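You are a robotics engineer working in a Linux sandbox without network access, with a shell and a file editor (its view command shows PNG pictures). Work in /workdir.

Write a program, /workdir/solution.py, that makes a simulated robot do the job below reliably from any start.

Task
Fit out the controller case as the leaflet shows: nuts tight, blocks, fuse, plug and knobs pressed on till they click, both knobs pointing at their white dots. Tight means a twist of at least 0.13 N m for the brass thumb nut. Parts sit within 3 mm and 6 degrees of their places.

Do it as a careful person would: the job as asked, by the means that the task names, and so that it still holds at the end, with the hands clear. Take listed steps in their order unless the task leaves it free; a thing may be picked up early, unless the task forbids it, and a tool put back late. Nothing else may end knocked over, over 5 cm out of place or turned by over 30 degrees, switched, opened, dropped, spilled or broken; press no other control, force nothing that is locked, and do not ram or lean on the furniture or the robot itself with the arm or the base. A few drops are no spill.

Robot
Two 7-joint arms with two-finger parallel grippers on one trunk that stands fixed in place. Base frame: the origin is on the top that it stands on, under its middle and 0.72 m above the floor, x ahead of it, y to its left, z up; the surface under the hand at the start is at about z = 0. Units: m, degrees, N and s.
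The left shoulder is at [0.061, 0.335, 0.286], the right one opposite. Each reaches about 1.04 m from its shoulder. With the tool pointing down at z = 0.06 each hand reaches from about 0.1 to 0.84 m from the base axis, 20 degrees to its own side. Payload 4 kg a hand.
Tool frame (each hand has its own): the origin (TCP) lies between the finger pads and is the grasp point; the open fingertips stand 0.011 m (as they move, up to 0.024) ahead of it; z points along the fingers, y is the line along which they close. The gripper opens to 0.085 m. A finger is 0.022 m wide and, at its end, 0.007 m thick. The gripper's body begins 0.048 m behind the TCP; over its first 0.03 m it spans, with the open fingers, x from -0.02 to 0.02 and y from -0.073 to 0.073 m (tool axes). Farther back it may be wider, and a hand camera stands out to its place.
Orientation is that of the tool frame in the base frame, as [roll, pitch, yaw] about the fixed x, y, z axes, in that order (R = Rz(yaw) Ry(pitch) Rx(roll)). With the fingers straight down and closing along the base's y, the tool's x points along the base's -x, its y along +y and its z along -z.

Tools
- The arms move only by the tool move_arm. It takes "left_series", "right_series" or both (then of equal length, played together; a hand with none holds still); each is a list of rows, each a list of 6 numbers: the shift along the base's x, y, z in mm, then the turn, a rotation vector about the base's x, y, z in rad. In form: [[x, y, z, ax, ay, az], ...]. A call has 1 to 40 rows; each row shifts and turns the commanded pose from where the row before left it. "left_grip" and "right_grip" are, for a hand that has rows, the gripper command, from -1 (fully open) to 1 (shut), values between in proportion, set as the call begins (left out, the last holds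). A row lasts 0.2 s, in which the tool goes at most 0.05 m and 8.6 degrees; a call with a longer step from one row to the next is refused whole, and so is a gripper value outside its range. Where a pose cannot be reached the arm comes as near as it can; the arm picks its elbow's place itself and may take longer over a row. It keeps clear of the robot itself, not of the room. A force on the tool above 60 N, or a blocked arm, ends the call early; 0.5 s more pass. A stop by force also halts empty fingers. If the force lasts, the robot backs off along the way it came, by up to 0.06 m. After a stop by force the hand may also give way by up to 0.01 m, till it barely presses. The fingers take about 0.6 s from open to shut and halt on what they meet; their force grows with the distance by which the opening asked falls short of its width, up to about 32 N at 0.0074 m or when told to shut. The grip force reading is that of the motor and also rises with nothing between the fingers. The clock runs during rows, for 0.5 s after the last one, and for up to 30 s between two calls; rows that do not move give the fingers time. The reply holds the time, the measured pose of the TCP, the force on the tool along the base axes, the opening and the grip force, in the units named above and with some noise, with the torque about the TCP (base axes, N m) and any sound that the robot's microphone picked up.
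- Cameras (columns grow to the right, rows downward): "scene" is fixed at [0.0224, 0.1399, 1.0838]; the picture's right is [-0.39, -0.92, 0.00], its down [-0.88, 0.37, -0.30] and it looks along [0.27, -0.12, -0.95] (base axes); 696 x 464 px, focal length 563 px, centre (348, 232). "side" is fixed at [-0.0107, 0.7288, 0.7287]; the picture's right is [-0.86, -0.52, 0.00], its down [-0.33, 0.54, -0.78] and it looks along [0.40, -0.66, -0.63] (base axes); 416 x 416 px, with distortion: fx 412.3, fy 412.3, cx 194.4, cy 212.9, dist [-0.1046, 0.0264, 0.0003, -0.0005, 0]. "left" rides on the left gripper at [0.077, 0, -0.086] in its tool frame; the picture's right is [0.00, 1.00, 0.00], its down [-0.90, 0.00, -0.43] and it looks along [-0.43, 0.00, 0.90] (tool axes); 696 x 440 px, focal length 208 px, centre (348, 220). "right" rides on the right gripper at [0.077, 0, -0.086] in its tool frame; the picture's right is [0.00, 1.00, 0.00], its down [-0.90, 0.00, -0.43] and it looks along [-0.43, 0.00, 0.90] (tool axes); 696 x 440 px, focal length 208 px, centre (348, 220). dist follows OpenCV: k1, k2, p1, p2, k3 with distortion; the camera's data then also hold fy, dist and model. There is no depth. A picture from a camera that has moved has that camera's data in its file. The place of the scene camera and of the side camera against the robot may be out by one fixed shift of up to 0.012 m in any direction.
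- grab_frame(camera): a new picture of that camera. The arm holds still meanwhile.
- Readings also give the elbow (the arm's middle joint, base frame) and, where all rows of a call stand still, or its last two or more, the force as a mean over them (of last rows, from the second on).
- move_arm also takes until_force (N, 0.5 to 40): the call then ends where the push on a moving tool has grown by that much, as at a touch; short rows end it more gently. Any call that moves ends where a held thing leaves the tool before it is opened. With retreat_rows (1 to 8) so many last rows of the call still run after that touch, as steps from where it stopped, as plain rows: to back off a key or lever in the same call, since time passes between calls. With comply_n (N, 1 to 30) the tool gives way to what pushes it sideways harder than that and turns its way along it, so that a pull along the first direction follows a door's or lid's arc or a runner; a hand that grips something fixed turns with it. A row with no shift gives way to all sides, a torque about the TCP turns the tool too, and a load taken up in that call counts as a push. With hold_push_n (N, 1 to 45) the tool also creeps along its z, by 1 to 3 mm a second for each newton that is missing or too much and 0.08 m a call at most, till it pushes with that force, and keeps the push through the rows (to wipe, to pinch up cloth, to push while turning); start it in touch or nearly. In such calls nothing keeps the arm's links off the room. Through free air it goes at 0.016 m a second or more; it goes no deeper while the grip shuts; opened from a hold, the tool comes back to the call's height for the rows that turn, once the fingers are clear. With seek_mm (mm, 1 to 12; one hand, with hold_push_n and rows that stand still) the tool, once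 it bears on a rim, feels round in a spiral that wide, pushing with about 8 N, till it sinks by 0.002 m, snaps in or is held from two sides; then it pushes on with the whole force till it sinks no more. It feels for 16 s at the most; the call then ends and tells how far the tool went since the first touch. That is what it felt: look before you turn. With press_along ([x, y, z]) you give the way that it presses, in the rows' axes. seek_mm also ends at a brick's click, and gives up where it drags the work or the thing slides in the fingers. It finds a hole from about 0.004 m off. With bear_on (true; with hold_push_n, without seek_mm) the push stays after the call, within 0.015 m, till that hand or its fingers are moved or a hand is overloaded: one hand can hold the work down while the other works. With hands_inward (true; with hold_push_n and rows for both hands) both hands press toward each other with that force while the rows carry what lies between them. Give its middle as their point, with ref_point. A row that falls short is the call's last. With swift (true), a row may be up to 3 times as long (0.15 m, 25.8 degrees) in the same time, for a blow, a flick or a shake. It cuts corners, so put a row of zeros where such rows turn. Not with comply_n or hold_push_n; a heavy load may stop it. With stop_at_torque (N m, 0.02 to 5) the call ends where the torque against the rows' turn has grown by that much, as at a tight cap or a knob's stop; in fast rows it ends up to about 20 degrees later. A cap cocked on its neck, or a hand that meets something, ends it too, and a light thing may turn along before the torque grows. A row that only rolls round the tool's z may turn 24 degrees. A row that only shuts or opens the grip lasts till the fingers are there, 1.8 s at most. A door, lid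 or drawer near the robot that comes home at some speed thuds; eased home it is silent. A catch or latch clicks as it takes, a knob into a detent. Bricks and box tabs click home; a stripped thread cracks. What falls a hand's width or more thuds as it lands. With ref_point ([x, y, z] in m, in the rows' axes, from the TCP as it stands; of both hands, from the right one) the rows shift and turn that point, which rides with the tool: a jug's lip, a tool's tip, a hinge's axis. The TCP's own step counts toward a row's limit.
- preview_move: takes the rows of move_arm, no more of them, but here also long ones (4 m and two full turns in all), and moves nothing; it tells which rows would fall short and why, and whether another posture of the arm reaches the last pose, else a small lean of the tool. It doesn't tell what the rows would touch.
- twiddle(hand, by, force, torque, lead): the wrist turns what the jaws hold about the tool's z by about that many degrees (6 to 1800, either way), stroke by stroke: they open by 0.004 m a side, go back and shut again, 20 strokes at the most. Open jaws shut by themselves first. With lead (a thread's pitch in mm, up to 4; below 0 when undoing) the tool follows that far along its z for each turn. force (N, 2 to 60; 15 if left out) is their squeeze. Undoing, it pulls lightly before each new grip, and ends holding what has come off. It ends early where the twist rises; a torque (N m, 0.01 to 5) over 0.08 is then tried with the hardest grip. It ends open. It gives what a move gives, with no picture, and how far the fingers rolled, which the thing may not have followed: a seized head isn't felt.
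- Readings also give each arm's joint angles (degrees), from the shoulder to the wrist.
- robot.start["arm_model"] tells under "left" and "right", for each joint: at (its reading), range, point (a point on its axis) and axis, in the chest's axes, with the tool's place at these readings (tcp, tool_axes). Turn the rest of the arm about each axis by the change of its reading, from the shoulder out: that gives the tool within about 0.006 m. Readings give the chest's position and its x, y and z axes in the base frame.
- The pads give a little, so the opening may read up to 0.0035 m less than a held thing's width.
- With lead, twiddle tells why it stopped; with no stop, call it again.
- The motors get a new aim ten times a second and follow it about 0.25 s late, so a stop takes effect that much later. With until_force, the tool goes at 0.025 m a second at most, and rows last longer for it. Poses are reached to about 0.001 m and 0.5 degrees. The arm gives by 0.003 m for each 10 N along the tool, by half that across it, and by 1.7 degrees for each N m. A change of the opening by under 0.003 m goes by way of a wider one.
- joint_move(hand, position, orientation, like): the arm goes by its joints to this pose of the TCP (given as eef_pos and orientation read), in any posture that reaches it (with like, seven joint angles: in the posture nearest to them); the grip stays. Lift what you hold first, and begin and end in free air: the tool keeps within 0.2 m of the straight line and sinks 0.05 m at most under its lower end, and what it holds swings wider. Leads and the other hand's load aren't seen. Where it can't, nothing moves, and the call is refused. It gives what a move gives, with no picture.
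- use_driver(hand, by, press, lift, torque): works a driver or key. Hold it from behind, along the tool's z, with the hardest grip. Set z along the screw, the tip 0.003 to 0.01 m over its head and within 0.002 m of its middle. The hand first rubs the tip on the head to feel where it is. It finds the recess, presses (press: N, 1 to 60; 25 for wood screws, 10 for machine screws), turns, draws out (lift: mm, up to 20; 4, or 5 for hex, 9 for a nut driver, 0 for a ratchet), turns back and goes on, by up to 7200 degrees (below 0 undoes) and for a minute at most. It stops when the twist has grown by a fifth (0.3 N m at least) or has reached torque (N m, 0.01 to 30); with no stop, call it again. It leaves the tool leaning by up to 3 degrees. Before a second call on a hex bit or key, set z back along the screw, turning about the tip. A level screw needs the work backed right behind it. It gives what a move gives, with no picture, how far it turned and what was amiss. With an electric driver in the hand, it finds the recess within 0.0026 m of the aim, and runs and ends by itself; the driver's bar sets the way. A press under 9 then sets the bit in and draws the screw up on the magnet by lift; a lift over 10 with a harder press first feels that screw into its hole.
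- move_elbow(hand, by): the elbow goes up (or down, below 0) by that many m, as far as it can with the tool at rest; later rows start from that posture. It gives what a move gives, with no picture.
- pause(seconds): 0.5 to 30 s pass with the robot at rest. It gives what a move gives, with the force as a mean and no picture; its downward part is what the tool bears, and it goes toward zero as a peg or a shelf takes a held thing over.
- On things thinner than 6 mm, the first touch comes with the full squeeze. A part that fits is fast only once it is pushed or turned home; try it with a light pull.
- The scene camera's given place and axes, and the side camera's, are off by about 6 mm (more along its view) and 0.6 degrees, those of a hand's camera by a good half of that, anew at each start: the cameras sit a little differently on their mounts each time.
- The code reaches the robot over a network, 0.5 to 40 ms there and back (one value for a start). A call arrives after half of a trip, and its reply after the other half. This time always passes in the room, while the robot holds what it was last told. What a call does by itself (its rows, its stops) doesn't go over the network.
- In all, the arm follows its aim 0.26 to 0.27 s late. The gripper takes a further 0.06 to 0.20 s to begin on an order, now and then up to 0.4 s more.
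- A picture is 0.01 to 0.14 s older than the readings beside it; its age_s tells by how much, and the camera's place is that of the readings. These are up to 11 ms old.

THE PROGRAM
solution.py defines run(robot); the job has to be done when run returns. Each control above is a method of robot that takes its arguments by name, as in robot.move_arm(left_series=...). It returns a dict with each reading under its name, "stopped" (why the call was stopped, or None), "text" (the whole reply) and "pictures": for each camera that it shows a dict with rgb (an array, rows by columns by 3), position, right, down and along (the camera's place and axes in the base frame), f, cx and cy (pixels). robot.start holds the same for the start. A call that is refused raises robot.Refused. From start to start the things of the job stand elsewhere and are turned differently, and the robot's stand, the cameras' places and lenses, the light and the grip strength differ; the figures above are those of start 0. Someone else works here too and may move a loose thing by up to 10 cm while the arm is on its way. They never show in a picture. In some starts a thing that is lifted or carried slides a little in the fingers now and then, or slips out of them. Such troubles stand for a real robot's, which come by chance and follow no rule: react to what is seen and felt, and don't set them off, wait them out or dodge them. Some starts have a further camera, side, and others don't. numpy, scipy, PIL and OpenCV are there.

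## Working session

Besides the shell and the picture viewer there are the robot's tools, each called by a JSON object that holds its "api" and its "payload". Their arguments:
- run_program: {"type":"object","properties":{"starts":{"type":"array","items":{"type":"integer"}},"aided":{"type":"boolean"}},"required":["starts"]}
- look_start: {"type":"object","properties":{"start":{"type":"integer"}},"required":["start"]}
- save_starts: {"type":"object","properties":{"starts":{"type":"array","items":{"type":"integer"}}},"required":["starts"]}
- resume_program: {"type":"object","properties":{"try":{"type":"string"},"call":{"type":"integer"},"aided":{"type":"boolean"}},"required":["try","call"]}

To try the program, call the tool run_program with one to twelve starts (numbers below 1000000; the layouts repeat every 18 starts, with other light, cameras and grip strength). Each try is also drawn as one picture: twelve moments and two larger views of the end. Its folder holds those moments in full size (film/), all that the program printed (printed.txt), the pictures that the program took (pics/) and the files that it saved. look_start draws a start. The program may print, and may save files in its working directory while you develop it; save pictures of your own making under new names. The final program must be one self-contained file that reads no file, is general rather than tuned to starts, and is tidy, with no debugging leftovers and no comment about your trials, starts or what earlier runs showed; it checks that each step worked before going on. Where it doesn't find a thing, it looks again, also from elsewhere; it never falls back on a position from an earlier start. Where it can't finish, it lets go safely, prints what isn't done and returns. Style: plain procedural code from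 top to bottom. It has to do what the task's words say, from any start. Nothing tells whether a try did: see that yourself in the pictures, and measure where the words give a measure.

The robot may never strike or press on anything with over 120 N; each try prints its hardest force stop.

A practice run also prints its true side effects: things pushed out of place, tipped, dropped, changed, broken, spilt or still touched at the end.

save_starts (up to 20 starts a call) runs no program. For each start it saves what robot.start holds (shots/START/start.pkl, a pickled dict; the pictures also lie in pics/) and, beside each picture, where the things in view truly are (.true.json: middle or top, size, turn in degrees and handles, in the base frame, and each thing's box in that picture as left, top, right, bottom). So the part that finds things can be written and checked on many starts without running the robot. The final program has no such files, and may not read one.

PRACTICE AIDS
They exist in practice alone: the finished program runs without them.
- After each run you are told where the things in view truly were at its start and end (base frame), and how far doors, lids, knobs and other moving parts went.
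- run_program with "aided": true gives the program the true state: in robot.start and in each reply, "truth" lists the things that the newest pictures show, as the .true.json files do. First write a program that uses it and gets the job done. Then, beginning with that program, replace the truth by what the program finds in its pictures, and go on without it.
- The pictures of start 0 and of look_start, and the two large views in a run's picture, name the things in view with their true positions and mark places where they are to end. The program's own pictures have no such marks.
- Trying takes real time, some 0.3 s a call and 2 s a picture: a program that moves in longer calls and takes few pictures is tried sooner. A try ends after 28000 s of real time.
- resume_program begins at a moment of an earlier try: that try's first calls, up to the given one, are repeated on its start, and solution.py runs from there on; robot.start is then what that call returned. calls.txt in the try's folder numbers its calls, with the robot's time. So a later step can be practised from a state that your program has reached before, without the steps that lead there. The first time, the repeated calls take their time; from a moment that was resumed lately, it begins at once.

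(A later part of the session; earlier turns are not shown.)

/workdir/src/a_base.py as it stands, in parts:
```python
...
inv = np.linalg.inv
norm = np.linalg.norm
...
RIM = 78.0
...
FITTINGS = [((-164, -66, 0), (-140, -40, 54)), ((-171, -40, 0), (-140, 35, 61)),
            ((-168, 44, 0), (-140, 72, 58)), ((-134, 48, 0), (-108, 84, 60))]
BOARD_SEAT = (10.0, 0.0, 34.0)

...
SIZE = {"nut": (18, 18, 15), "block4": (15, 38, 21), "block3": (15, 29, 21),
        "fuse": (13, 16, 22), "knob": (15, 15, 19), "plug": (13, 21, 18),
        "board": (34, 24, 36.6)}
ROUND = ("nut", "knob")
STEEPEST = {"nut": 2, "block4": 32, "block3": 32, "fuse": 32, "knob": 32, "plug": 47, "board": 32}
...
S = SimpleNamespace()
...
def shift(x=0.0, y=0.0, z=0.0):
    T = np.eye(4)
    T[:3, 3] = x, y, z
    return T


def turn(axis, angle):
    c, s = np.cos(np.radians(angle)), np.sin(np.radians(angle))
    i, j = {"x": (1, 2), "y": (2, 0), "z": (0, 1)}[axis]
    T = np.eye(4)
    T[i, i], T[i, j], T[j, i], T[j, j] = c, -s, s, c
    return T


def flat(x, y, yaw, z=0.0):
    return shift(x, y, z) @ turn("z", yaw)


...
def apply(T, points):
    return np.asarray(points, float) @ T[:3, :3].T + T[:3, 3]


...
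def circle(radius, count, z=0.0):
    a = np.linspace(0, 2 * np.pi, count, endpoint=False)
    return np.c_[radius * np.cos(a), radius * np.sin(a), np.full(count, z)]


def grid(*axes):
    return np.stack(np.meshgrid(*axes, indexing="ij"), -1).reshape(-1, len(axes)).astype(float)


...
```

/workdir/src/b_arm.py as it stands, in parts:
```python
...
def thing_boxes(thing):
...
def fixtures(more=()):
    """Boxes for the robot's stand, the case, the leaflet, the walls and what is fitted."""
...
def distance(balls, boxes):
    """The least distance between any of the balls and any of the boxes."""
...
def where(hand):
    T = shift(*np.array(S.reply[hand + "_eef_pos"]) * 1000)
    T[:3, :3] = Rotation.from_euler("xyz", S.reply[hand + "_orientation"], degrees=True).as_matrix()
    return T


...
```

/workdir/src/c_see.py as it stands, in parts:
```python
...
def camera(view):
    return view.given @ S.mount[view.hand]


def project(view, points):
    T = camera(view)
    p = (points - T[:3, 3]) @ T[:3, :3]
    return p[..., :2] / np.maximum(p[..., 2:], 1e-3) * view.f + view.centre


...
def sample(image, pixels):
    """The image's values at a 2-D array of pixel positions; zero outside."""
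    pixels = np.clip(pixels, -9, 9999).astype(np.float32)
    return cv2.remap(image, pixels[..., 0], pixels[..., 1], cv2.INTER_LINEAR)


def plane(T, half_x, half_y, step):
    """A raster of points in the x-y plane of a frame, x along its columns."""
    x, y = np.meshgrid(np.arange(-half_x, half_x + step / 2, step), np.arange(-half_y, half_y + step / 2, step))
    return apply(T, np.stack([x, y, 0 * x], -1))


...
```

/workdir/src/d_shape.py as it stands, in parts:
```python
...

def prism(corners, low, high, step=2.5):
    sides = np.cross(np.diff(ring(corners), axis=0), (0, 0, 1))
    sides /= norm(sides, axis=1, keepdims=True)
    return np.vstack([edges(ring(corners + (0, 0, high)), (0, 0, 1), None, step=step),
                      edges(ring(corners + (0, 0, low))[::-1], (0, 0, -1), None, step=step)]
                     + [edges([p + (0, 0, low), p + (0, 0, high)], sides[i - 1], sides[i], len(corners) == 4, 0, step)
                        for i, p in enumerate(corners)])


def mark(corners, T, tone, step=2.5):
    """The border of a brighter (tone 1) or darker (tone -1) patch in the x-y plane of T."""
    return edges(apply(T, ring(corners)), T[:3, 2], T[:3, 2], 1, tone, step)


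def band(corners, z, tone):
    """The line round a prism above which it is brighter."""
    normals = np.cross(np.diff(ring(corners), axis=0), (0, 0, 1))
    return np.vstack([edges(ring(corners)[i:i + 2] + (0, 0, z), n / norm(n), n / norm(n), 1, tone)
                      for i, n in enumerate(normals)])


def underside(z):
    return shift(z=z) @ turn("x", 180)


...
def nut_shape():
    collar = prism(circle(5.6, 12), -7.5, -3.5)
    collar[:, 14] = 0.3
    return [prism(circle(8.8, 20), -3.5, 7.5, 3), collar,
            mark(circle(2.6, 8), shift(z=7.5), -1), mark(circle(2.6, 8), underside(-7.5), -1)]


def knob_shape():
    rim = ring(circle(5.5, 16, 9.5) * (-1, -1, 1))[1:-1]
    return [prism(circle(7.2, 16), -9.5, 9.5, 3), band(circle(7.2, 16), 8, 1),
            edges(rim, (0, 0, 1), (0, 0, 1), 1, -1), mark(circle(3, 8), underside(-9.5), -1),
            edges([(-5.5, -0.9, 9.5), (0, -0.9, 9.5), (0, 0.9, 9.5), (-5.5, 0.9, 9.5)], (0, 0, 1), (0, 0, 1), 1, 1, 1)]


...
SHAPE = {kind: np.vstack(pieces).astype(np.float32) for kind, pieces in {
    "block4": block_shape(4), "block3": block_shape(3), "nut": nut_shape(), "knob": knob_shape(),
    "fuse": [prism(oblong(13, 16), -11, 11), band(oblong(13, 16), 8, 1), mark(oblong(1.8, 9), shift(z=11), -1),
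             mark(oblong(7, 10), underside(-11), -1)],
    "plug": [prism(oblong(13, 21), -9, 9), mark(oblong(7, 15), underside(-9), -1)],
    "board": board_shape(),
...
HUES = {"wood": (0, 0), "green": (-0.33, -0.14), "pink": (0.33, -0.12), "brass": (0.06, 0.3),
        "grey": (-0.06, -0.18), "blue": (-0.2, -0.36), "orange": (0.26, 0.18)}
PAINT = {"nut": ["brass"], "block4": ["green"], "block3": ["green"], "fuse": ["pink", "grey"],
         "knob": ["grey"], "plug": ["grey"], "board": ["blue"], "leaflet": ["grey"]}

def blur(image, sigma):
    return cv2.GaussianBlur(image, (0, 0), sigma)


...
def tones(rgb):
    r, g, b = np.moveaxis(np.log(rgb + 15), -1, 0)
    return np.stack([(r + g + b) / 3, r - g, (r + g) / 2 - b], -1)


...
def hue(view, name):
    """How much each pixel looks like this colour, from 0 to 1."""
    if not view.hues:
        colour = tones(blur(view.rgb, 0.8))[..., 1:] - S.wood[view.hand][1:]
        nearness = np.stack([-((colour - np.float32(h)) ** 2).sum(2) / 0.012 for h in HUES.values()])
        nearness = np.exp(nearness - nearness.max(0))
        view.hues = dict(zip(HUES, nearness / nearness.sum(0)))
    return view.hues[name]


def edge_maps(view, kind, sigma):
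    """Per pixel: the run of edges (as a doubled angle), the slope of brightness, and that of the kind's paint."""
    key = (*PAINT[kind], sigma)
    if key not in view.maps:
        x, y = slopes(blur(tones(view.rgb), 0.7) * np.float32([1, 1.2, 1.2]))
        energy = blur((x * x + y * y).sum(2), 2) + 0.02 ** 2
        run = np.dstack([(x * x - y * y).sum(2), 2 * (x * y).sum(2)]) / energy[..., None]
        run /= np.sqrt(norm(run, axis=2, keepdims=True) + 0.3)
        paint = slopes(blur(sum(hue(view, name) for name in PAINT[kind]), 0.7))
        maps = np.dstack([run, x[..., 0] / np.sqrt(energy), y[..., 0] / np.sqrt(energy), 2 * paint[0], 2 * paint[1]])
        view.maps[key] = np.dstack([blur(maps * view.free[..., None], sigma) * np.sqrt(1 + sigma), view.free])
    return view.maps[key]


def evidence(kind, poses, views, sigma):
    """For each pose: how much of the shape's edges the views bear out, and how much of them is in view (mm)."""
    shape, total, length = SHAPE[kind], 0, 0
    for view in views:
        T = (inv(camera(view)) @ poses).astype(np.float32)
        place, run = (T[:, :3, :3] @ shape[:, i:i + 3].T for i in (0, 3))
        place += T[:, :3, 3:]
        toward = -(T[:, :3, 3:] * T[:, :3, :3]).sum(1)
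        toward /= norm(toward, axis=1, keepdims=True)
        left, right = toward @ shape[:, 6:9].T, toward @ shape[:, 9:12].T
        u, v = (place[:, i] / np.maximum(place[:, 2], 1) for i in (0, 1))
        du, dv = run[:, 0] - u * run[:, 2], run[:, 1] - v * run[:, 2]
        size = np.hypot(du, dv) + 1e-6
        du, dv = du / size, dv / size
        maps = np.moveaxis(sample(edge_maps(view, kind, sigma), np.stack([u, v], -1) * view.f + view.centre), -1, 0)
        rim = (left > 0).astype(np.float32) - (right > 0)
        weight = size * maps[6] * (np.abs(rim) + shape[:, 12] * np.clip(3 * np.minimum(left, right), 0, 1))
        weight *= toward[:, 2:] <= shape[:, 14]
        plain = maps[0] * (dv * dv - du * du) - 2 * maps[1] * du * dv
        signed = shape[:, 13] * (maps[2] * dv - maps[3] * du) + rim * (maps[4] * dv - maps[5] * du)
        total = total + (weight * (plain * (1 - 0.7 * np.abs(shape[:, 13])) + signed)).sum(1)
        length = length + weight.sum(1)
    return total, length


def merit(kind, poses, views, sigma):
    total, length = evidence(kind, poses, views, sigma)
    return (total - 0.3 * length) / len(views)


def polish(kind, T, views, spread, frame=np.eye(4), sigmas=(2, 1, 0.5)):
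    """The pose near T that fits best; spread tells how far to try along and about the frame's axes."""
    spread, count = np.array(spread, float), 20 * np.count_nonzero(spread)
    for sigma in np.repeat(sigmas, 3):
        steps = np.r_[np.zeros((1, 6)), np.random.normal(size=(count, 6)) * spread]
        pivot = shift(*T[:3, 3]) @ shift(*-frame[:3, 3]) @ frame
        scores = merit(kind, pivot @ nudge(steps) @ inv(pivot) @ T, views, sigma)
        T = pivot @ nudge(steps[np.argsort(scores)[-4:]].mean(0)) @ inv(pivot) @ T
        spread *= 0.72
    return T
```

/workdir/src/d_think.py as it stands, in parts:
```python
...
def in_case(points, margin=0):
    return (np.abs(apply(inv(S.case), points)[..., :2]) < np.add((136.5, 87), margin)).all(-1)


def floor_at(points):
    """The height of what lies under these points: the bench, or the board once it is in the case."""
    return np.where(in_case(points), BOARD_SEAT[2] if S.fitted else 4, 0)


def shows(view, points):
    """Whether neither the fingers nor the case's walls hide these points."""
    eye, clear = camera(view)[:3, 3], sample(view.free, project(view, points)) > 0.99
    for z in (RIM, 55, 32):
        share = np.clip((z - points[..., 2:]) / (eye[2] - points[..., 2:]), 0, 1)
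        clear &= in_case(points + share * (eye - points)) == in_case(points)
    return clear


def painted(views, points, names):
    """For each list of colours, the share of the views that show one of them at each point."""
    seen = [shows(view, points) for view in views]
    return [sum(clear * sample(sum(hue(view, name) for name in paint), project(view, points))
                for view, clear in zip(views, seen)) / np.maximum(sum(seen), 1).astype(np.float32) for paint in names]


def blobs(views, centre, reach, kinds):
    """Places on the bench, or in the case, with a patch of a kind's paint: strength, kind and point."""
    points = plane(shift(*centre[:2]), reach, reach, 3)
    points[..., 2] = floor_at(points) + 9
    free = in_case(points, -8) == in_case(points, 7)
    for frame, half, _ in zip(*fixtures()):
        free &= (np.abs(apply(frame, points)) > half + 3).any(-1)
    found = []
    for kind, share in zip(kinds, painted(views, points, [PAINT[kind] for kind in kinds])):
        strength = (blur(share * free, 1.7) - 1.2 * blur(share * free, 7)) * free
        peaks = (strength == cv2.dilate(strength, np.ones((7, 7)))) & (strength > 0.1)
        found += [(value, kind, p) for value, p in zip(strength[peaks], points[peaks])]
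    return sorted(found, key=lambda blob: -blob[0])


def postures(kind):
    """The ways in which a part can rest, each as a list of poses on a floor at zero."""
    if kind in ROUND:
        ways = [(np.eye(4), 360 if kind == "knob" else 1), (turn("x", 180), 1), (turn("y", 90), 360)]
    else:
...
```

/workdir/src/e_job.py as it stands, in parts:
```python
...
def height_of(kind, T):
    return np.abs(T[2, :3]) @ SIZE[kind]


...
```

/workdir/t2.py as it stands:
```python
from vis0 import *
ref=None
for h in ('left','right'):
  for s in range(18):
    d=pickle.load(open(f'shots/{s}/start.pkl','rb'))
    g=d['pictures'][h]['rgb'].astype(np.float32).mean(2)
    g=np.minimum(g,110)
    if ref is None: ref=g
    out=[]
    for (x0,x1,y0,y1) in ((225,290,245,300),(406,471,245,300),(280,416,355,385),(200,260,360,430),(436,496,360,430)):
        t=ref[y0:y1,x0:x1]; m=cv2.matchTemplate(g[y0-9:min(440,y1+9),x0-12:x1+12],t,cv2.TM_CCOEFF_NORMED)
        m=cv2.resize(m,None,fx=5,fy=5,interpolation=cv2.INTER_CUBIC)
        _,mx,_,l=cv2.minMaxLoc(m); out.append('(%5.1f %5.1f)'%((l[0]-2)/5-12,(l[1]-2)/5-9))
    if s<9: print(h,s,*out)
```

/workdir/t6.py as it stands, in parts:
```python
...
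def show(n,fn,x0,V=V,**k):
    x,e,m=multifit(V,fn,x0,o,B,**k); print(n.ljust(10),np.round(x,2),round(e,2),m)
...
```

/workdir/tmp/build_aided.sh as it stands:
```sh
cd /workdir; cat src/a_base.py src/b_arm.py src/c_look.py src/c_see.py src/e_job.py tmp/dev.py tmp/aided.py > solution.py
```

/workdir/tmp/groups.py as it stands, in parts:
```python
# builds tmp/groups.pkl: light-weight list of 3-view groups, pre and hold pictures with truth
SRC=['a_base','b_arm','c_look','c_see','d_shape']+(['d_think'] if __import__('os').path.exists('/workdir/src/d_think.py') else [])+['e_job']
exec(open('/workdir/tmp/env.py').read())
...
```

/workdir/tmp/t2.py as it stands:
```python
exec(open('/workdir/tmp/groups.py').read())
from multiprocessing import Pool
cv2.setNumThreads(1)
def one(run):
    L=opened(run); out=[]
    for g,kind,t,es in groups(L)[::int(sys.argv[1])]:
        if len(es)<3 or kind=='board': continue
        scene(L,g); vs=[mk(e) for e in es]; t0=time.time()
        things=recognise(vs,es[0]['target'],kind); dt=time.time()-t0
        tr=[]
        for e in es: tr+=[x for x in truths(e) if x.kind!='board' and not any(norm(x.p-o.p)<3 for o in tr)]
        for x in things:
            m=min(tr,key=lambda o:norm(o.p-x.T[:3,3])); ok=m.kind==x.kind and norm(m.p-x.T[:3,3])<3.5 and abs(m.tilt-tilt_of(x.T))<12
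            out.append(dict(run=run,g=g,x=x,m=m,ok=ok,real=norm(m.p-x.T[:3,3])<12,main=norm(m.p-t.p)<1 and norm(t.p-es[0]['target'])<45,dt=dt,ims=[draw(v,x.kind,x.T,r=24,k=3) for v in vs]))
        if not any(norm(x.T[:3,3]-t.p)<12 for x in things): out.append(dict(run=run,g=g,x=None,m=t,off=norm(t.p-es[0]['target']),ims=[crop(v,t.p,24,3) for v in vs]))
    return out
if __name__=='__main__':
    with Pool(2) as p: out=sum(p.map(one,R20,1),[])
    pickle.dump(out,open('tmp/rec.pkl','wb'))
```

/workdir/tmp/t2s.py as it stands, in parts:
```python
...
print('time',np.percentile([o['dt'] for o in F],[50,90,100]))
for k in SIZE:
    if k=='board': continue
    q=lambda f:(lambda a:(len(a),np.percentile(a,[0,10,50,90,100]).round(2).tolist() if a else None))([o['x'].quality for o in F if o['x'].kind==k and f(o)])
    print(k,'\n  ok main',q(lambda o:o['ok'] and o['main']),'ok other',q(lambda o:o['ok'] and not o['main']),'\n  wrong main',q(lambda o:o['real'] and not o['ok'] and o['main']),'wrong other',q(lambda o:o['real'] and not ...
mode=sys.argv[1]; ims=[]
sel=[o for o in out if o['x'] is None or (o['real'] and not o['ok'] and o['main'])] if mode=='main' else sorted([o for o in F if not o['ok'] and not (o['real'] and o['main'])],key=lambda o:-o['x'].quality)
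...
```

View /workdir/tmp/a.png

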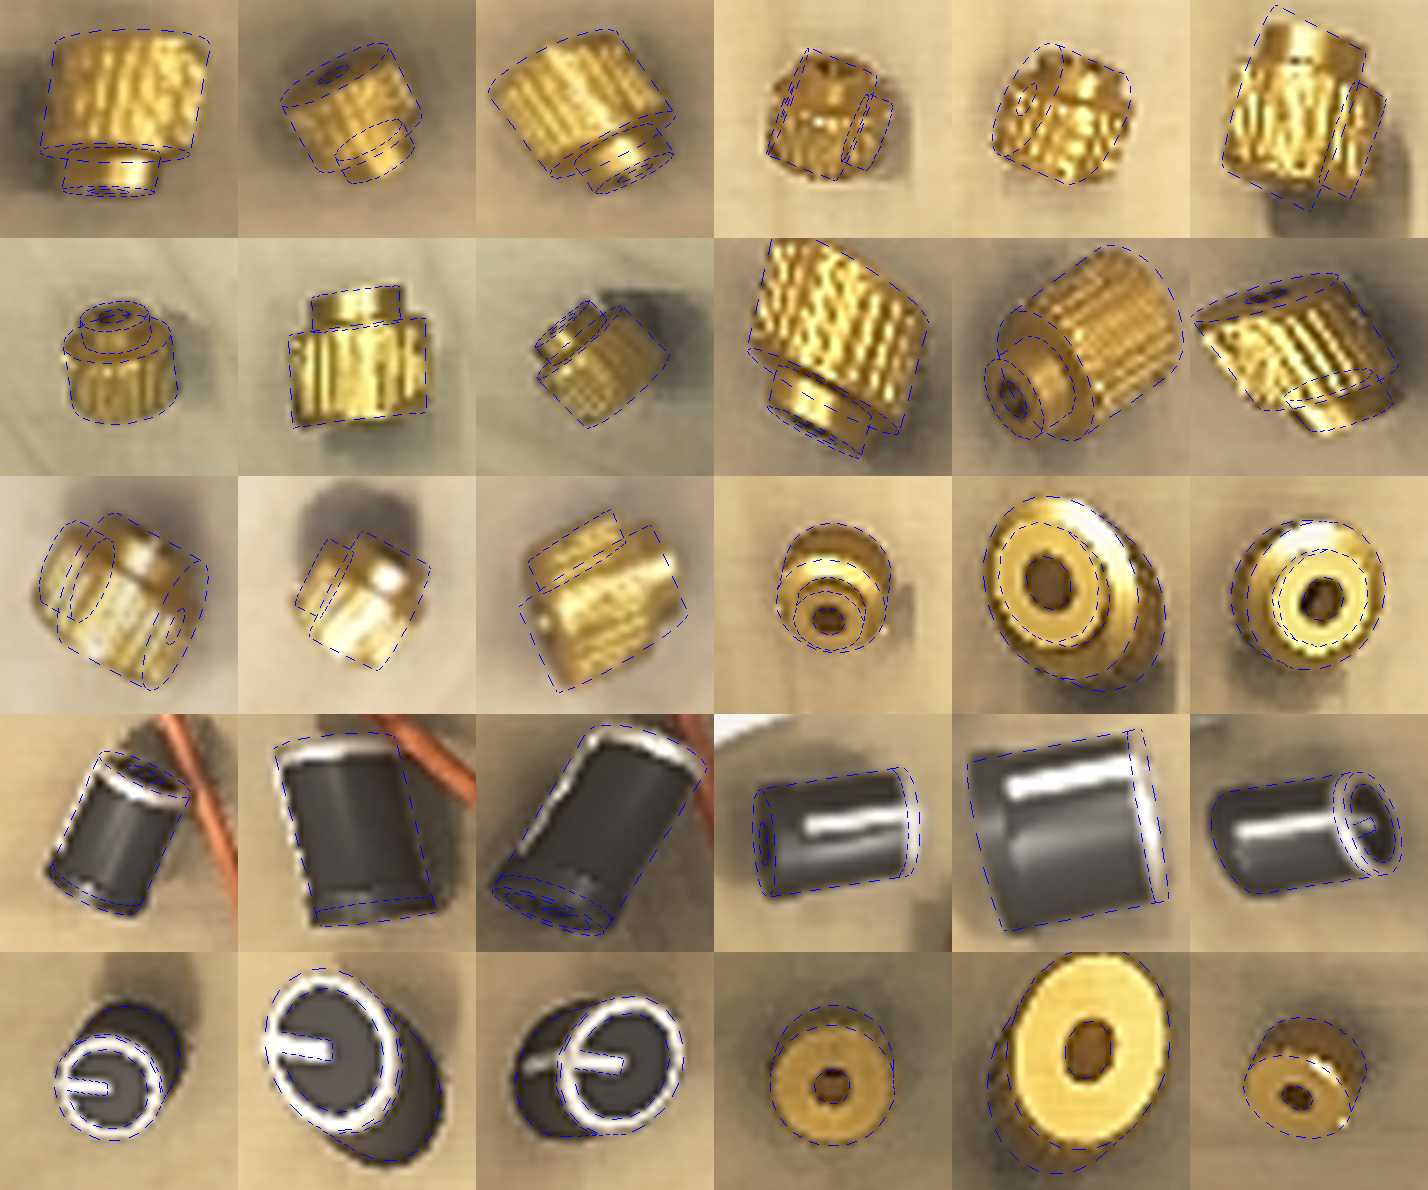

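```bash
cd /workdir && python - <<'E'
s=open('src/d_shape.py').read()
s=s.replace('''def prism(corners, low, high, step=2.5):
    sides''','''def prism(corners, low, high, ribs=1.0, step=2.5):
    """The edges of an upright prism; ribs tells how much those between its sides show."""
    sides''').replace("sides[i - 1], sides[i], len(corners) == 4, 0, step)","sides[i - 1], sides[i], ribs, 0, step)")
s=s.replace('''    collar = prism(circle(5.6, 12), -7.5, -3.5)
    collar[:, 14] = 0.3
    return [prism(circle(8.8, 20), -3.5, 7.5, 3), collar,
            mark(circle(2.6, 8), shift(z=7.5), -1), mark(circle(2.6, 8), underside(-7.5), -1)]''','''    collar = prism(circle(5.9, 12), -7.5, -3.5, 0)
    collar[:, 14] = 0.35
    return [prism(circle(8.8, 20), -3.2, 7.5, 0.4, 3), collar[collar[:, 2] < -4],
            mark(circle(2.6, 8), shift(z=7.5), -1), mark(circle(2.6, 8), underside(-7.5), -1)]''')
s=s.replace("prism(circle(7.2, 16), -9.5, 9.5, 3)","prism(circle(7.1, 16), -9.5, 9.5, 0, 3)").replace("band(circle(7.2, 16), 8, 1)","band(circle(7.1, 16), 8, 1)").replace("circle(5.5, 16, 9.5)","circle(5.3, 16, 9.5)")
s=s.replace("(total - 0.3 * length)","(total - 0.5 * length)")
open('src/d_shape.py','w').write(s)
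s=open('src/d_think.py').read()
s=s[:s.index('def floor_at')]+'''def floor_at(points):
    """The height of what lies under these points: the bench, the case's floor, or the board in it."""
    on_board = (np.abs(apply(inv(S.case), points)[..., :2] - BOARD_SEAT[:2]) < (102, 85)).all(-1) & bool(S.fitted)
    return np.where(on_board, BOARD_SEAT[2], 21 * in_case(points))


def shows(view, points):
    """Whether neither the fingers nor the case's walls hide these points."""
    eye, clear = camera(view)[:3, 3], sample(view.free, project(view, points)) > 0.99
    for z in (RIM, 55, 32):
        share = np.clip((z - points[..., 2:]) / (eye[2] - points[..., 2:]), 0, 1)
        clear &= in_case(points + share * (eye - points)) == in_case(points)
    return clear


def painted(views, points, colours):
    """For each colour, the share of the views that show it at each point."""
    seen = [(view, shows(view, points), project(view, points)) for view in views]
    count = np.maximum(sum(clear for _, clear, _ in seen), 1).astype(np.float32)
    return [sum(clear * sample(hue(view, name), pixels) for view, clear, pixels in seen) / count for name in colours]


def blobs(views, centre, reach, colours):
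    """For each colour, the places round the centre with a small patch of it, the plainest first."""
    points = plane(shift(*centre[:2]), reach, reach, 3)
    points[..., 2] = floor_at(points) + 9
    free = np.ones(points.shape[:2], bool)
    for frame, half, _ in zip(*fixtures()):
        free &= (np.abs(apply(frame, points)) > half + (3, 3, 6)).any(-1)
    found = []
    for share in painted(views, points, colours):
        strength = (blur(share * free, 1.7) - 1.2 * blur(share * free, 7)) * free
        peaks = (strength == cv2.dilate(strength, np.ones((5, 5)))) & (strength > 0.07)
        found.append(points[peaks][np.argsort(-strength[peaks])])
    return found


def postures(kind):
    """The ways in which a part can rest, each as a list of poses on a floor at zero."""
    if kind in ROUND:
        ways = [(np.eye(4), 360 if kind == "knob" else 1), (turn("x", 180), 1), (turn("y", 90), 360)]
    else:
        ways = [(np.eye(4), 180), (turn("x", 180), 180), (turn("y", 90), 360), (turn("x", 90), 360)]
    if kind == "plug":
        ways += [(turn(axis, 45), 360) for axis in "xy"]
    return [np.array([flat(0, 0, yaw, height_of(kind, R) / 2) @ R for yaw in range(start, min(start + 180, span), 12)])
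            for R, span in ways for start in range(0, span, 180)]


def rated(kind, T, views):
    total, length = evidence(kind, T[None], views, 0.5)
    return SimpleNamespace(kind=kind, T=T, merit=merit(kind, T[None], views, 0.5)[0],
                           quality=total[0] / max(length[0], 30 * len(views)))


def best_of(fits):
    return max(fits, key=lambda fit: fit.merit)


def fit_shape(kind, p, views):
    """The best-fitting pose of a part of this kind near a point: at rest on the floor, or else leaning."""
    steps, floor = np.linspace(-1, 1, 4) * (5 if "block" in kind else 3), floor_at(p)
    offsets = np.array([shift(*p[:2] + d, floor) for d in grid(steps, steps)])
    starts = []
    for poses in postures(kind):
        poses = (offsets[:, None] @ poses).reshape(-1, 4, 4)
        scores = merit(kind, poses, views, 1.5)
        starts.append((scores.max(), poses[scores.argmax()]))
    starts = [T for _, T in sorted(starts, key=lambda start: -start[0])[:4]]
    fits = [rated(kind, polish(kind, T, views, (1.5, 1.5, 0, 0, 0, 6)), views) for T in starts]
    best = best_of(fits)
    if 0.5 < best.quality < 1.35 or kind == "plug":
        for fit in fits:
            leaning = rated(kind, polish(kind, shift(z=2) @ fit.T, views, (3, 3, 4, 12, 12, 8)), views)
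            if leaning.merit > 1.15 * best_of(fits).merit + 8 and leaning.T[2, 3] - height_of(kind, leaning.T) / 2 > floor - 3:
                best = best_of([best, leaning])
    return best


def recognise(views, centre, wanted):
    """The loose parts near a point: all kinds close by, and those of the wanted kind's colour farther out too."""
    found, colours = [], ("green", "pink", "brass", "grey")
    for colour, places in zip(colours, blobs(views, centre, 135, colours)):
        kinds = [kind for kind in STEEPEST if PAINT[kind][0] == colour]
        for p in places[(wanted in kinds) | (norm((places - centre)[:, :2], axis=1) < 75) & ~in_case(places)][:10]:
            if all(distance(np.r_[p, 0][None], [np.array([part]) for part in thing_boxes(other)[0]]) > 2
                   for other in found if other.quality > 0.9):
                found.append(best_of(fit_shape(kind, p, views) for kind in kinds))
    things = []
    for thing in sorted(found, key=lambda thing: -thing.merit):
        if thing.quality > 0.0 and all(norm((thing.T - other.T)[:2, 3]) > 12 for other in things):
            things.append(thing)
    return things
'''
open('src/d_think.py','w').write(s)
s=open('src/a_base.py').read()
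s=s.replace('''            ((-168, 44, 0), (-140, 72, 58)), ((-134, 48, 0), (-108, 84, 60))]''','''            ((-168, 44, 0), (-140, 72, 58)), ((-134, 48, 0), (-108, 84, 60))]
FITTINGS += [((x - 10, y - 11, 0), (x + 10, y + 11, 4)) for x in (-105, 105) for y in (-101, 101)]''')
open('src/a_base.py','w').write(s)
E
export OMP_NUM_THREADS=1 OPENBLAS_NUM_THREADS=1; time python tmp/t2.py 2 && python tmp/t2s.py main; cp tmp/a.png tmp/b.png; python tmp/t2s.py ghost | tail -1
```

```text
time [3.27 4.23 5.12]
nut 
  ok main (27, [0.53, 0.9, 1.34, 1.55, 1.67]) ok other (70, [0.75, 0.85, 1.23, 1.51, 1.92]) 
  wrong main (1, [0.84, 0.84, 0.84, 0.84, 0.84]) wrong other (2, [0.86, 0.87, 0.89, 0.92, 0.93]) 
  ghost (4, [0.05, 0.12, 0.28, 0.29, 0.3])
block4 
  ok main (20, [1.22, 1.28, 1.49, 1.57, 1.59]) ok other (49, [1.16, 1.27, 1.45, 1.6, 1.77]) 
  wrong main (1, [0.86, 0.86, 0.86, 0.86, 0.86]) wrong other (1, [1.25, 1.25, 1.25, 1.25, 1.25]) 
  ghost (10, [0.07, 0.12, 0.41, 0.49, 0.54])
block3 
  ok main (11, [1.3, 1.33, 1.43, 1.48, 1.48]) ok other (31, [1.03, 1.26, 1.38, 1.57, 1.62]) 
  wrong main (1, [1.3, 1.3, 1.3, 1.3, 1.3]) wrong other (1, [1.22, 1.22, 1.22, 1.22, 1.22]) 
  ghost (31, [0.11, 0.22, 0.38, 0.56, 1.0])
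fuse 
  ok main (4, [1.11, 1.19, 1.43, 1.49, 1.49]) ok other (4, [1.19, 1.23, 1.34, 1.39, 1.41]) 
  wrong main (0, None) wrong other (0, None) 
  ghost (0, None)
knob 
  ok main (21, [0.63, 0.97, 1.28, 1.5, 1.51]) ok other (37, [0.6, 1.01, 1.4, 1.52, 1.57]) 
  wrong main (0, None) wrong other (2, [0.78, 0.78, 0.8, 0.82, 0.83]) 
  ghost (53, [0.09, 0.13, 0.41, 0.72, 0.95])
plug 
  ok main (11, [1.02, 1.15, 1.27, 1.36, 1.37]) ok other (26, [0.97, 1.1, 1.35, 1.46, 1.57]) 
  wrong main (1, [1.11, 1.11, 1.11, 1.11, 1.11]) wrong other (7, [0.44, 0.47, 0.61, 0.84, 0.95]) 
  ghost (280, [0.08, 0.18, 0.43, 0.69, 1.33])
9
391
real	3m11.178s
user	5m41.651s
sys	0m11.824s
```

View /workdir/tmp/b.png

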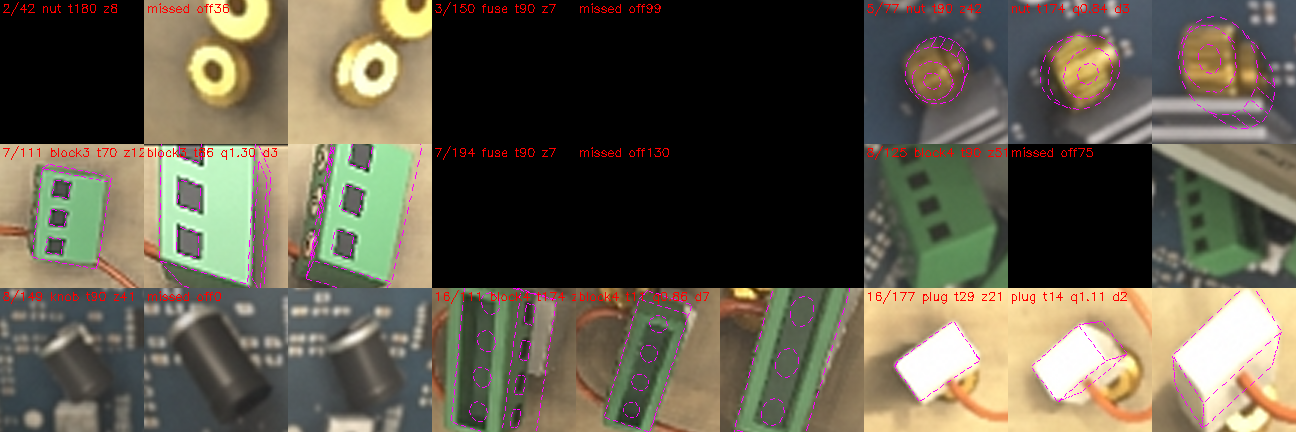

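View /workdir/tmp/a.png

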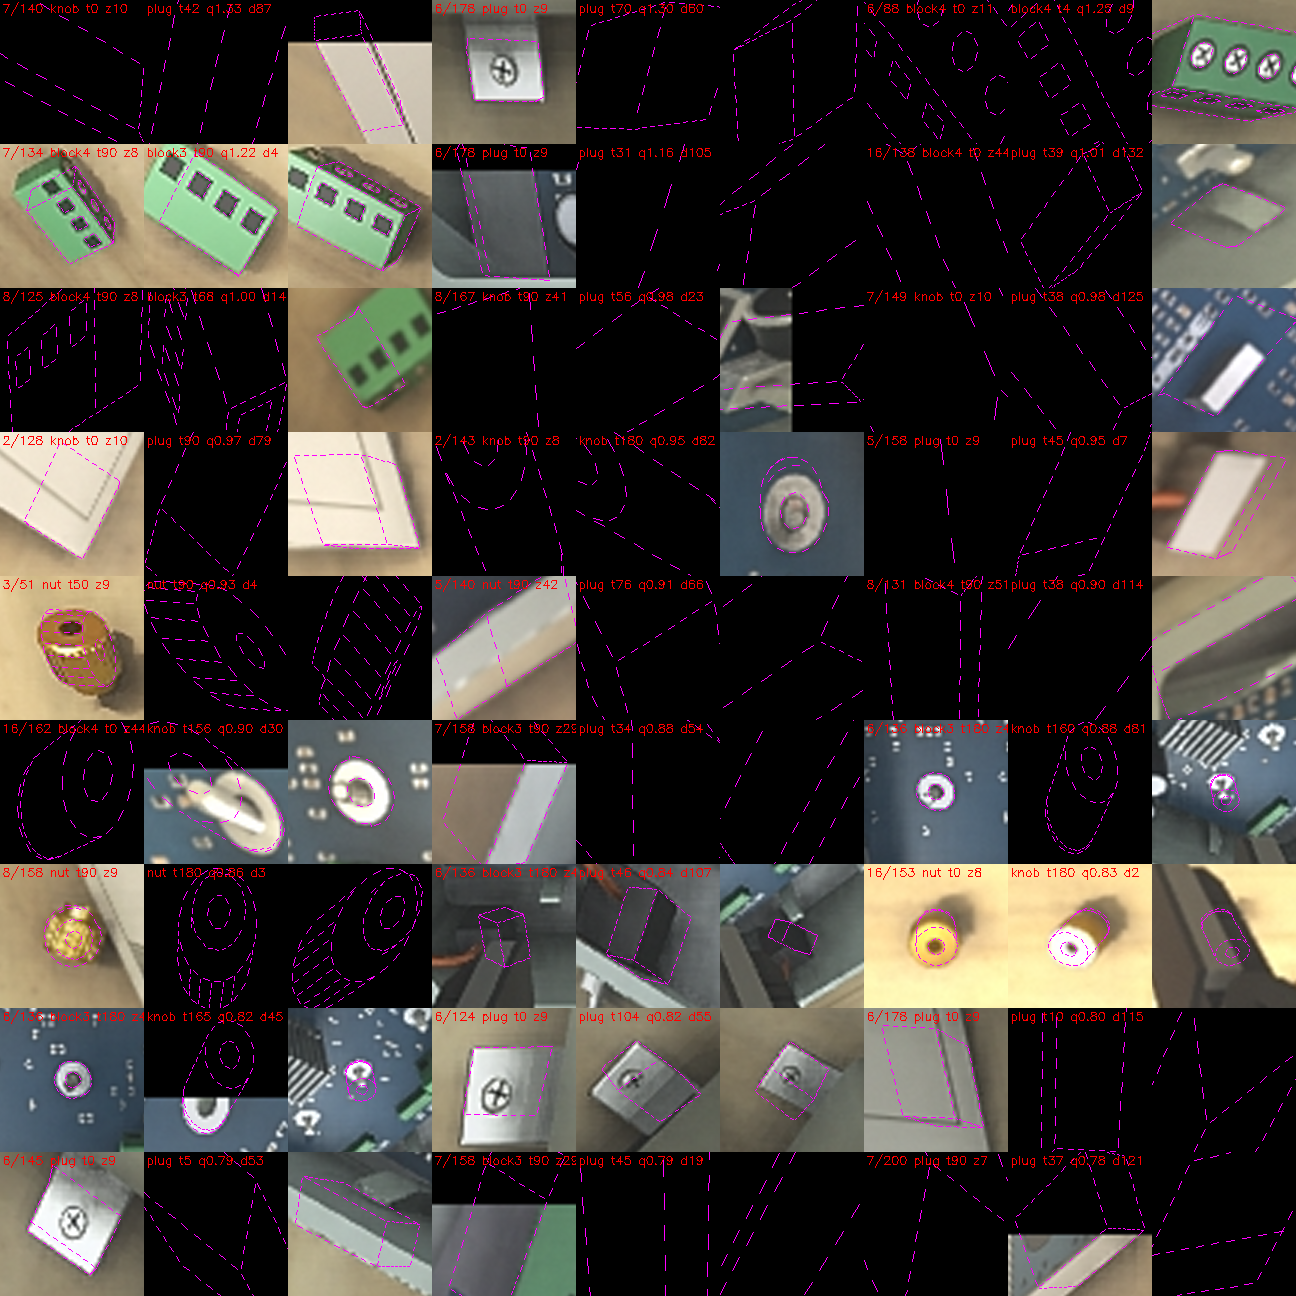

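```bash
cd /workdir && python - <<'E'
s=open('src/d_shape.py').read()
s=s.replace('''PAINT = {"nut": ["brass"], "block4": ["green"], "block3": ["green"], "fuse": ["pink", "grey"],
         "knob": ["grey"], "plug": ["grey"], "board": ["blue"], "leaflet": ["grey"]}''','''PAINT = {"block4": ["green"], "block3": ["green"], "fuse": ["pink", "white", "black"], "nut": ["brass"],
         "knob": ["black", "white"], "plug": ["white", "black"], "board": ["blue"], "leaflet": ["white"]}''')
s=s.replace('''        colour = tones(blur(view.rgb, 0.8))[..., 1:] - S.wood[view.hand][1:]
        nearness = np.stack([-((colour - np.float32(h)) ** 2).sum(2) / 0.012 for h in HUES.values()])
        nearness = np.exp(nearness - nearness.max(0))
        view.hues = dict(zip(HUES, nearness / nearness.sum(0)))
''','''        colour = tones(blur(view.rgb, 0.8)) - S.wood[view.hand]
        nearness = np.stack([-((colour[..., 1:] - np.float32(h)) ** 2).sum(2) / 0.012 for h in HUES.values()])
        nearness = np.exp(nearness - nearness.max(0))
        view.hues = dict(zip(HUES, nearness / nearness.sum(0)))
        wood = np.average(colour[..., 0], weights=view.hues["wood"] * view.free + 1e-6)
        view.hues["white"] = view.hues["grey"] * np.clip(1.6 + 3.5 * (colour[..., 0] - wood), 0, 1)
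        view.hues["black"] = view.hues["grey"] - view.hues["white"]
''')
s=s.replace("key = (*PAINT[kind], sigma)","key = (*sorted(PAINT[kind]), sigma)")
old=s[s.index("def evidence("):s.index("def polish(")]
new='''def evidence(kind, poses, views, sigma):
    """For each pose, in mm a view: how much of the shape's edges the views bear out, is in view, and faces them."""
    shape, sums = SHAPE[kind], 0
    for view in views:
        T = (inv(camera(view)) @ poses).astype(np.float32)
        place, run = (T[:, :3, :3] @ shape[:, i:i + 3].T for i in (0, 3))
        place += T[:, :3, 3:]
        toward = -(T[:, :3, 3:] * T[:, :3, :3]).sum(1)
        toward /= norm(toward, axis=1, keepdims=True)
        left, right = toward @ shape[:, 6:9].T, toward @ shape[:, 9:12].T
        u, v = (place[:, i] / np.maximum(place[:, 2], 1) for i in (0, 1))
        du, dv = run[:, 0] - u * run[:, 2], run[:, 1] - v * run[:, 2]
        size = np.hypot(du, dv) + 1e-6
        du, dv = du / size, dv / size
        maps = np.moveaxis(sample(edge_maps(view, kind, sigma), np.stack([u, v], -1) * view.f + view.centre), -1, 0)
        rim = (left > 0).astype(np.float32) - (right > 0)
        weight = np.abs(rim) + shape[:, 12] * np.clip(3 * np.minimum(left, right), 0, 1)
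        weight *= np.minimum(size, 1.3 * norm(shape[:, 3:6], axis=1)) * (toward[:, 2:] <= shape[:, 14])
        plain = maps[0] * (dv * dv - du * du) - 2 * maps[1] * du * dv
        signed = shape[:, 13] * (maps[2] * dv - maps[3] * du) + rim * (maps[4] * dv - maps[5] * du)
        answer = plain * (1 - 0.7 * np.abs(shape[:, 13])) + signed
        sums = sums + np.array([weight * maps[6] * answer, weight * maps[6], weight]).sum(2)
    return sums / len(views)


def merit(kind, poses, views, sigma):
    borne_out, in_view, _ = evidence(kind, poses, views, sigma)
    return borne_out - 0.5 * in_view


def rated(kind, T, views):
    """A thing at this pose; its quality is about 1.3 where it truly is, and under 0.6 elsewhere."""
    borne_out, in_view, facing = evidence(kind, T[None], views, 0.5)[:, 0]
    return SimpleNamespace(kind=kind, T=T, merit=borne_out - 0.5 * in_view,
                           quality=borne_out / max(in_view, 0.55 * facing, 1))


def best_of(things):
    return max(things, key=lambda thing: thing.merit)


'''
s=s.replace(old,new)
s=s.replace('''    """The pose near T that fits best; spread tells how far to try along and about the frame's axes."""''','''    """The thing at the pose near T that fits best; spread tells how far to try along and about the frame's axes."""''')
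s=s.replace('''        spread *= 0.72
    return T''','''        spread *= 0.72
    return rated(kind, T, views)''')
open('src/d_shape.py','w').write(s)

s=open('src/d_think.py').read()
s=s[:s.index('def rated')]+'''def with_lead(plug, views):
    """The plug turned so that its lead leaves it where the views show that, and how plainly they do."""
    stub = np.array([[[x, 0, 4] for x in (-9, -10.5, -12)]])
    options = [plug.T] + [plug.T @ turn(axis, 180) for axis in "xyz"]
    shares = [painted(views, apply(T, stub), ["orange"])[0].mean() for T in options]
    best = np.argmax(shares + merit("plug", np.array(options), views, 0.5) / 150)
    return rated("plug", options[best], views), shares[best]


def fit_shape(kind, p, views):
    """The best-fitting part of this kind near a point: at rest on the floor, or else leaning."""
    steps, floor = np.linspace(-1, 1, 4) * (5 if "block" in kind else 3), floor_at(p)
    offsets = np.array([shift(*p[:2] + d, floor) for d in grid(steps, steps)])
    starts = []
    for poses in postures(kind):
        poses = (offsets[:, None] @ poses).reshape(-1, 4, 4)
        scores = merit(kind, poses, views, 1.5)
        starts.append((scores.max(), poses[scores.argmax()]))
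    fits = [polish(kind, T, views, (1.5, 1.5, 0, 0, 0, 6)) for _, T in sorted(starts, key=lambda start: -start[0])[:4]]
    best = best_of(fits)
    if 0.5 < best.quality < 1.35 or kind == "plug":
        leaning = [polish(kind, shift(z=2) @ fit.T, views, (3, 3, 4, 12, 12, 8)) for fit in fits]
        best = best_of([best] + [fit for fit in leaning if fit.merit > 1.15 * best.merit + 8
                                 and fit.T[2, 3] - height_of(kind, fit.T) / 2 > floor - 3])
    if kind == "plug":
        best, share = with_lead(best, views)
        best.lead=share
    inner = apply(best.T, grid(*[(-0.25, 0, 0.25)] * 3) * SIZE[kind])[None]
    best.body = painted(views, inner, PAINT[kind][:1])[0].mean()
    return best


def recognise(views, centre, wanted):
    """The loose parts near a point: all kinds close by, and those of the wanted kind's colour farther out too."""
    found, colours = [], ("green", "pink", "brass", "black", "white")
    for colour, places in zip(colours, blobs(views, centre, 135, colours)):
        kinds = [kind for kind in SIZE if PAINT[kind][0] == colour]
        for p in places[(wanted in kinds) | (norm((places - centre)[:, :2], axis=1) < 75) & ~in_case(places)][:10]:
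            if not any(other.quality > 1 and (np.abs(apply(inv(other.T), p)) < np.divide(SIZE[other.kind], 2)).all()
                       for other in found):
                found += [fit_shape(kind, p, views) for kind in kinds]
    things = []
    for thing in sorted(found, key=lambda thing: -thing.merit):
        if thing.quality > 0.0 and all(norm((thing.T - other.T)[:2, 3]) > 13 for other in things):
            things.append(thing)
    return things
'''
open('src/d_think.py','w').write(s)
s=open('tmp/t2s.py').read()
s=s.replace("mode=sys.argv[1]","""for k in SIZE:
    for f in ('body','lead'):
        a=[[getattr(o['x'],f) for o in F if o['x'].kind==k and hasattr(o['x'],f) and o['x'].quality>.55 and o['real']==r and (not r or o['m'].kind==k)] for r in (1,0)]
        if a[0]: print(k,f,np.percentile(a[0],[0,5,20,50]),'ghost',np.sort(a[1])[-8:])
mode=sys.argv[1]""")
open('tmp/t2s.py','w').write(s)
E
export OMP_NUM_THREADS=1 OPENBLAS_NUM_THREADS=1; time python tmp/t2.py 1 && python tmp/t2s.py main; cp tmp/a.png tmp/b.png; python tmp/t2s.py ghost | tail -1
```

```text
time [2.35 3.35 4.25]
nut 
  ok main (58, [0.53, 0.87, 1.32, 1.58, 1.67]) ok other (128, [0.33, 0.8, 1.23, 1.51, 1.79]) 
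  wrong main (3, [0.84, 0.87, 0.97, 1.08, 1.1]) wrong other (4, [0.33, 0.38, 0.5, 0.65, 0.72]) 
  ghost (6, [0.02, 0.09, 0.27, 0.3, 0.3])
block4 
  ok main (44, [1.2, 1.28, 1.47, 1.58, 1.63]) ok other (88, [0.61, 0.93, 1.39, 1.54, 1.68]) 
  wrong main (0, None) wrong other (3, [0.45, 0.52, 0.77, 0.93, 0.97]) 
  ghost (18, [0.02, 0.09, 0.3, 0.49, 0.54])
block3 
  ok main (19, [1.05, 1.3, 1.43, 1.52, 1.64]) ok other (58, [0.48, 0.95, 1.34, 1.5, 1.58]) 
  wrong main (2, [0.46, 0.55, 0.89, 1.23, 1.31]) wrong other (5, [0.14, 0.24, 0.67, 1.33, 1.42]) 
  ghost (74, [0.06, 0.12, 0.32, 0.52, 0.77])
fuse 
  ok main (15, [1.11, 1.25, 1.38, 1.57, 1.72]) ok other (5, [1.19, 1.22, 1.32, 1.39, 1.41]) 
  wrong main (1, [0.69, 0.69, 0.69, 0.69, 0.69]) wrong other (0, None) 
  ghost (0, None)
knob 
  ok main (39, [0.63, 0.97, 1.28, 1.5, 1.54]) ok other (70, [0.44, 0.76, 1.39, 1.54, 1.61]) 
  wrong main (2, [1.01, 1.01, 1.01, 1.01, 1.02]) wrong other (19, [0.23, 0.31, 0.64, 0.88, 1.11]) 
  ghost (348, [0.06, 0.14, 0.29, 0.44, 0.73])
plug 
  ok main (13, [1.02, 1.17, 1.3, 1.44, 1.55]) ok other (33, [0.76, 1.11, 1.35, 1.46, 1.58]) 
  wrong main (1, [1.19, 1.19, 1.19, 1.19, 1.19]) wrong other (10, [0.19, 0.26, 0.52, 0.66, 0.68]) 
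  ghost (254, [0.02, 0.12, 0.3, 0.55, 0.79])
nut body [0.19 0.43 0.66 0.89] ghost []
block4 body [0.62 0.7  0.78 0.89] ghost []
block3 body [0.67 0.7  0.74 0.8 ] ghost [0.32 0.4  0.43 0.43 0.56 0.59]
fuse body [0.04 0.04 0.22 0.83] ghost []
knob body [0.26 0.37 0.41 0.49] ghost [0.1  0.22 0.39 0.49 0.49 0.61]
plug body [0.52 0.56 0.71 0.8 ] ghost [0.88 0.88 0.88 0.89 0.91 0.94 0.94 0.95]
plug lead [0.03 0.15 0.46 0.83] ghost [0. 0. 0. 0. 0. 0. 0. 0.]
17
741
real	5m15.825s
user	9m23.646s
sys	0m22.227s
```

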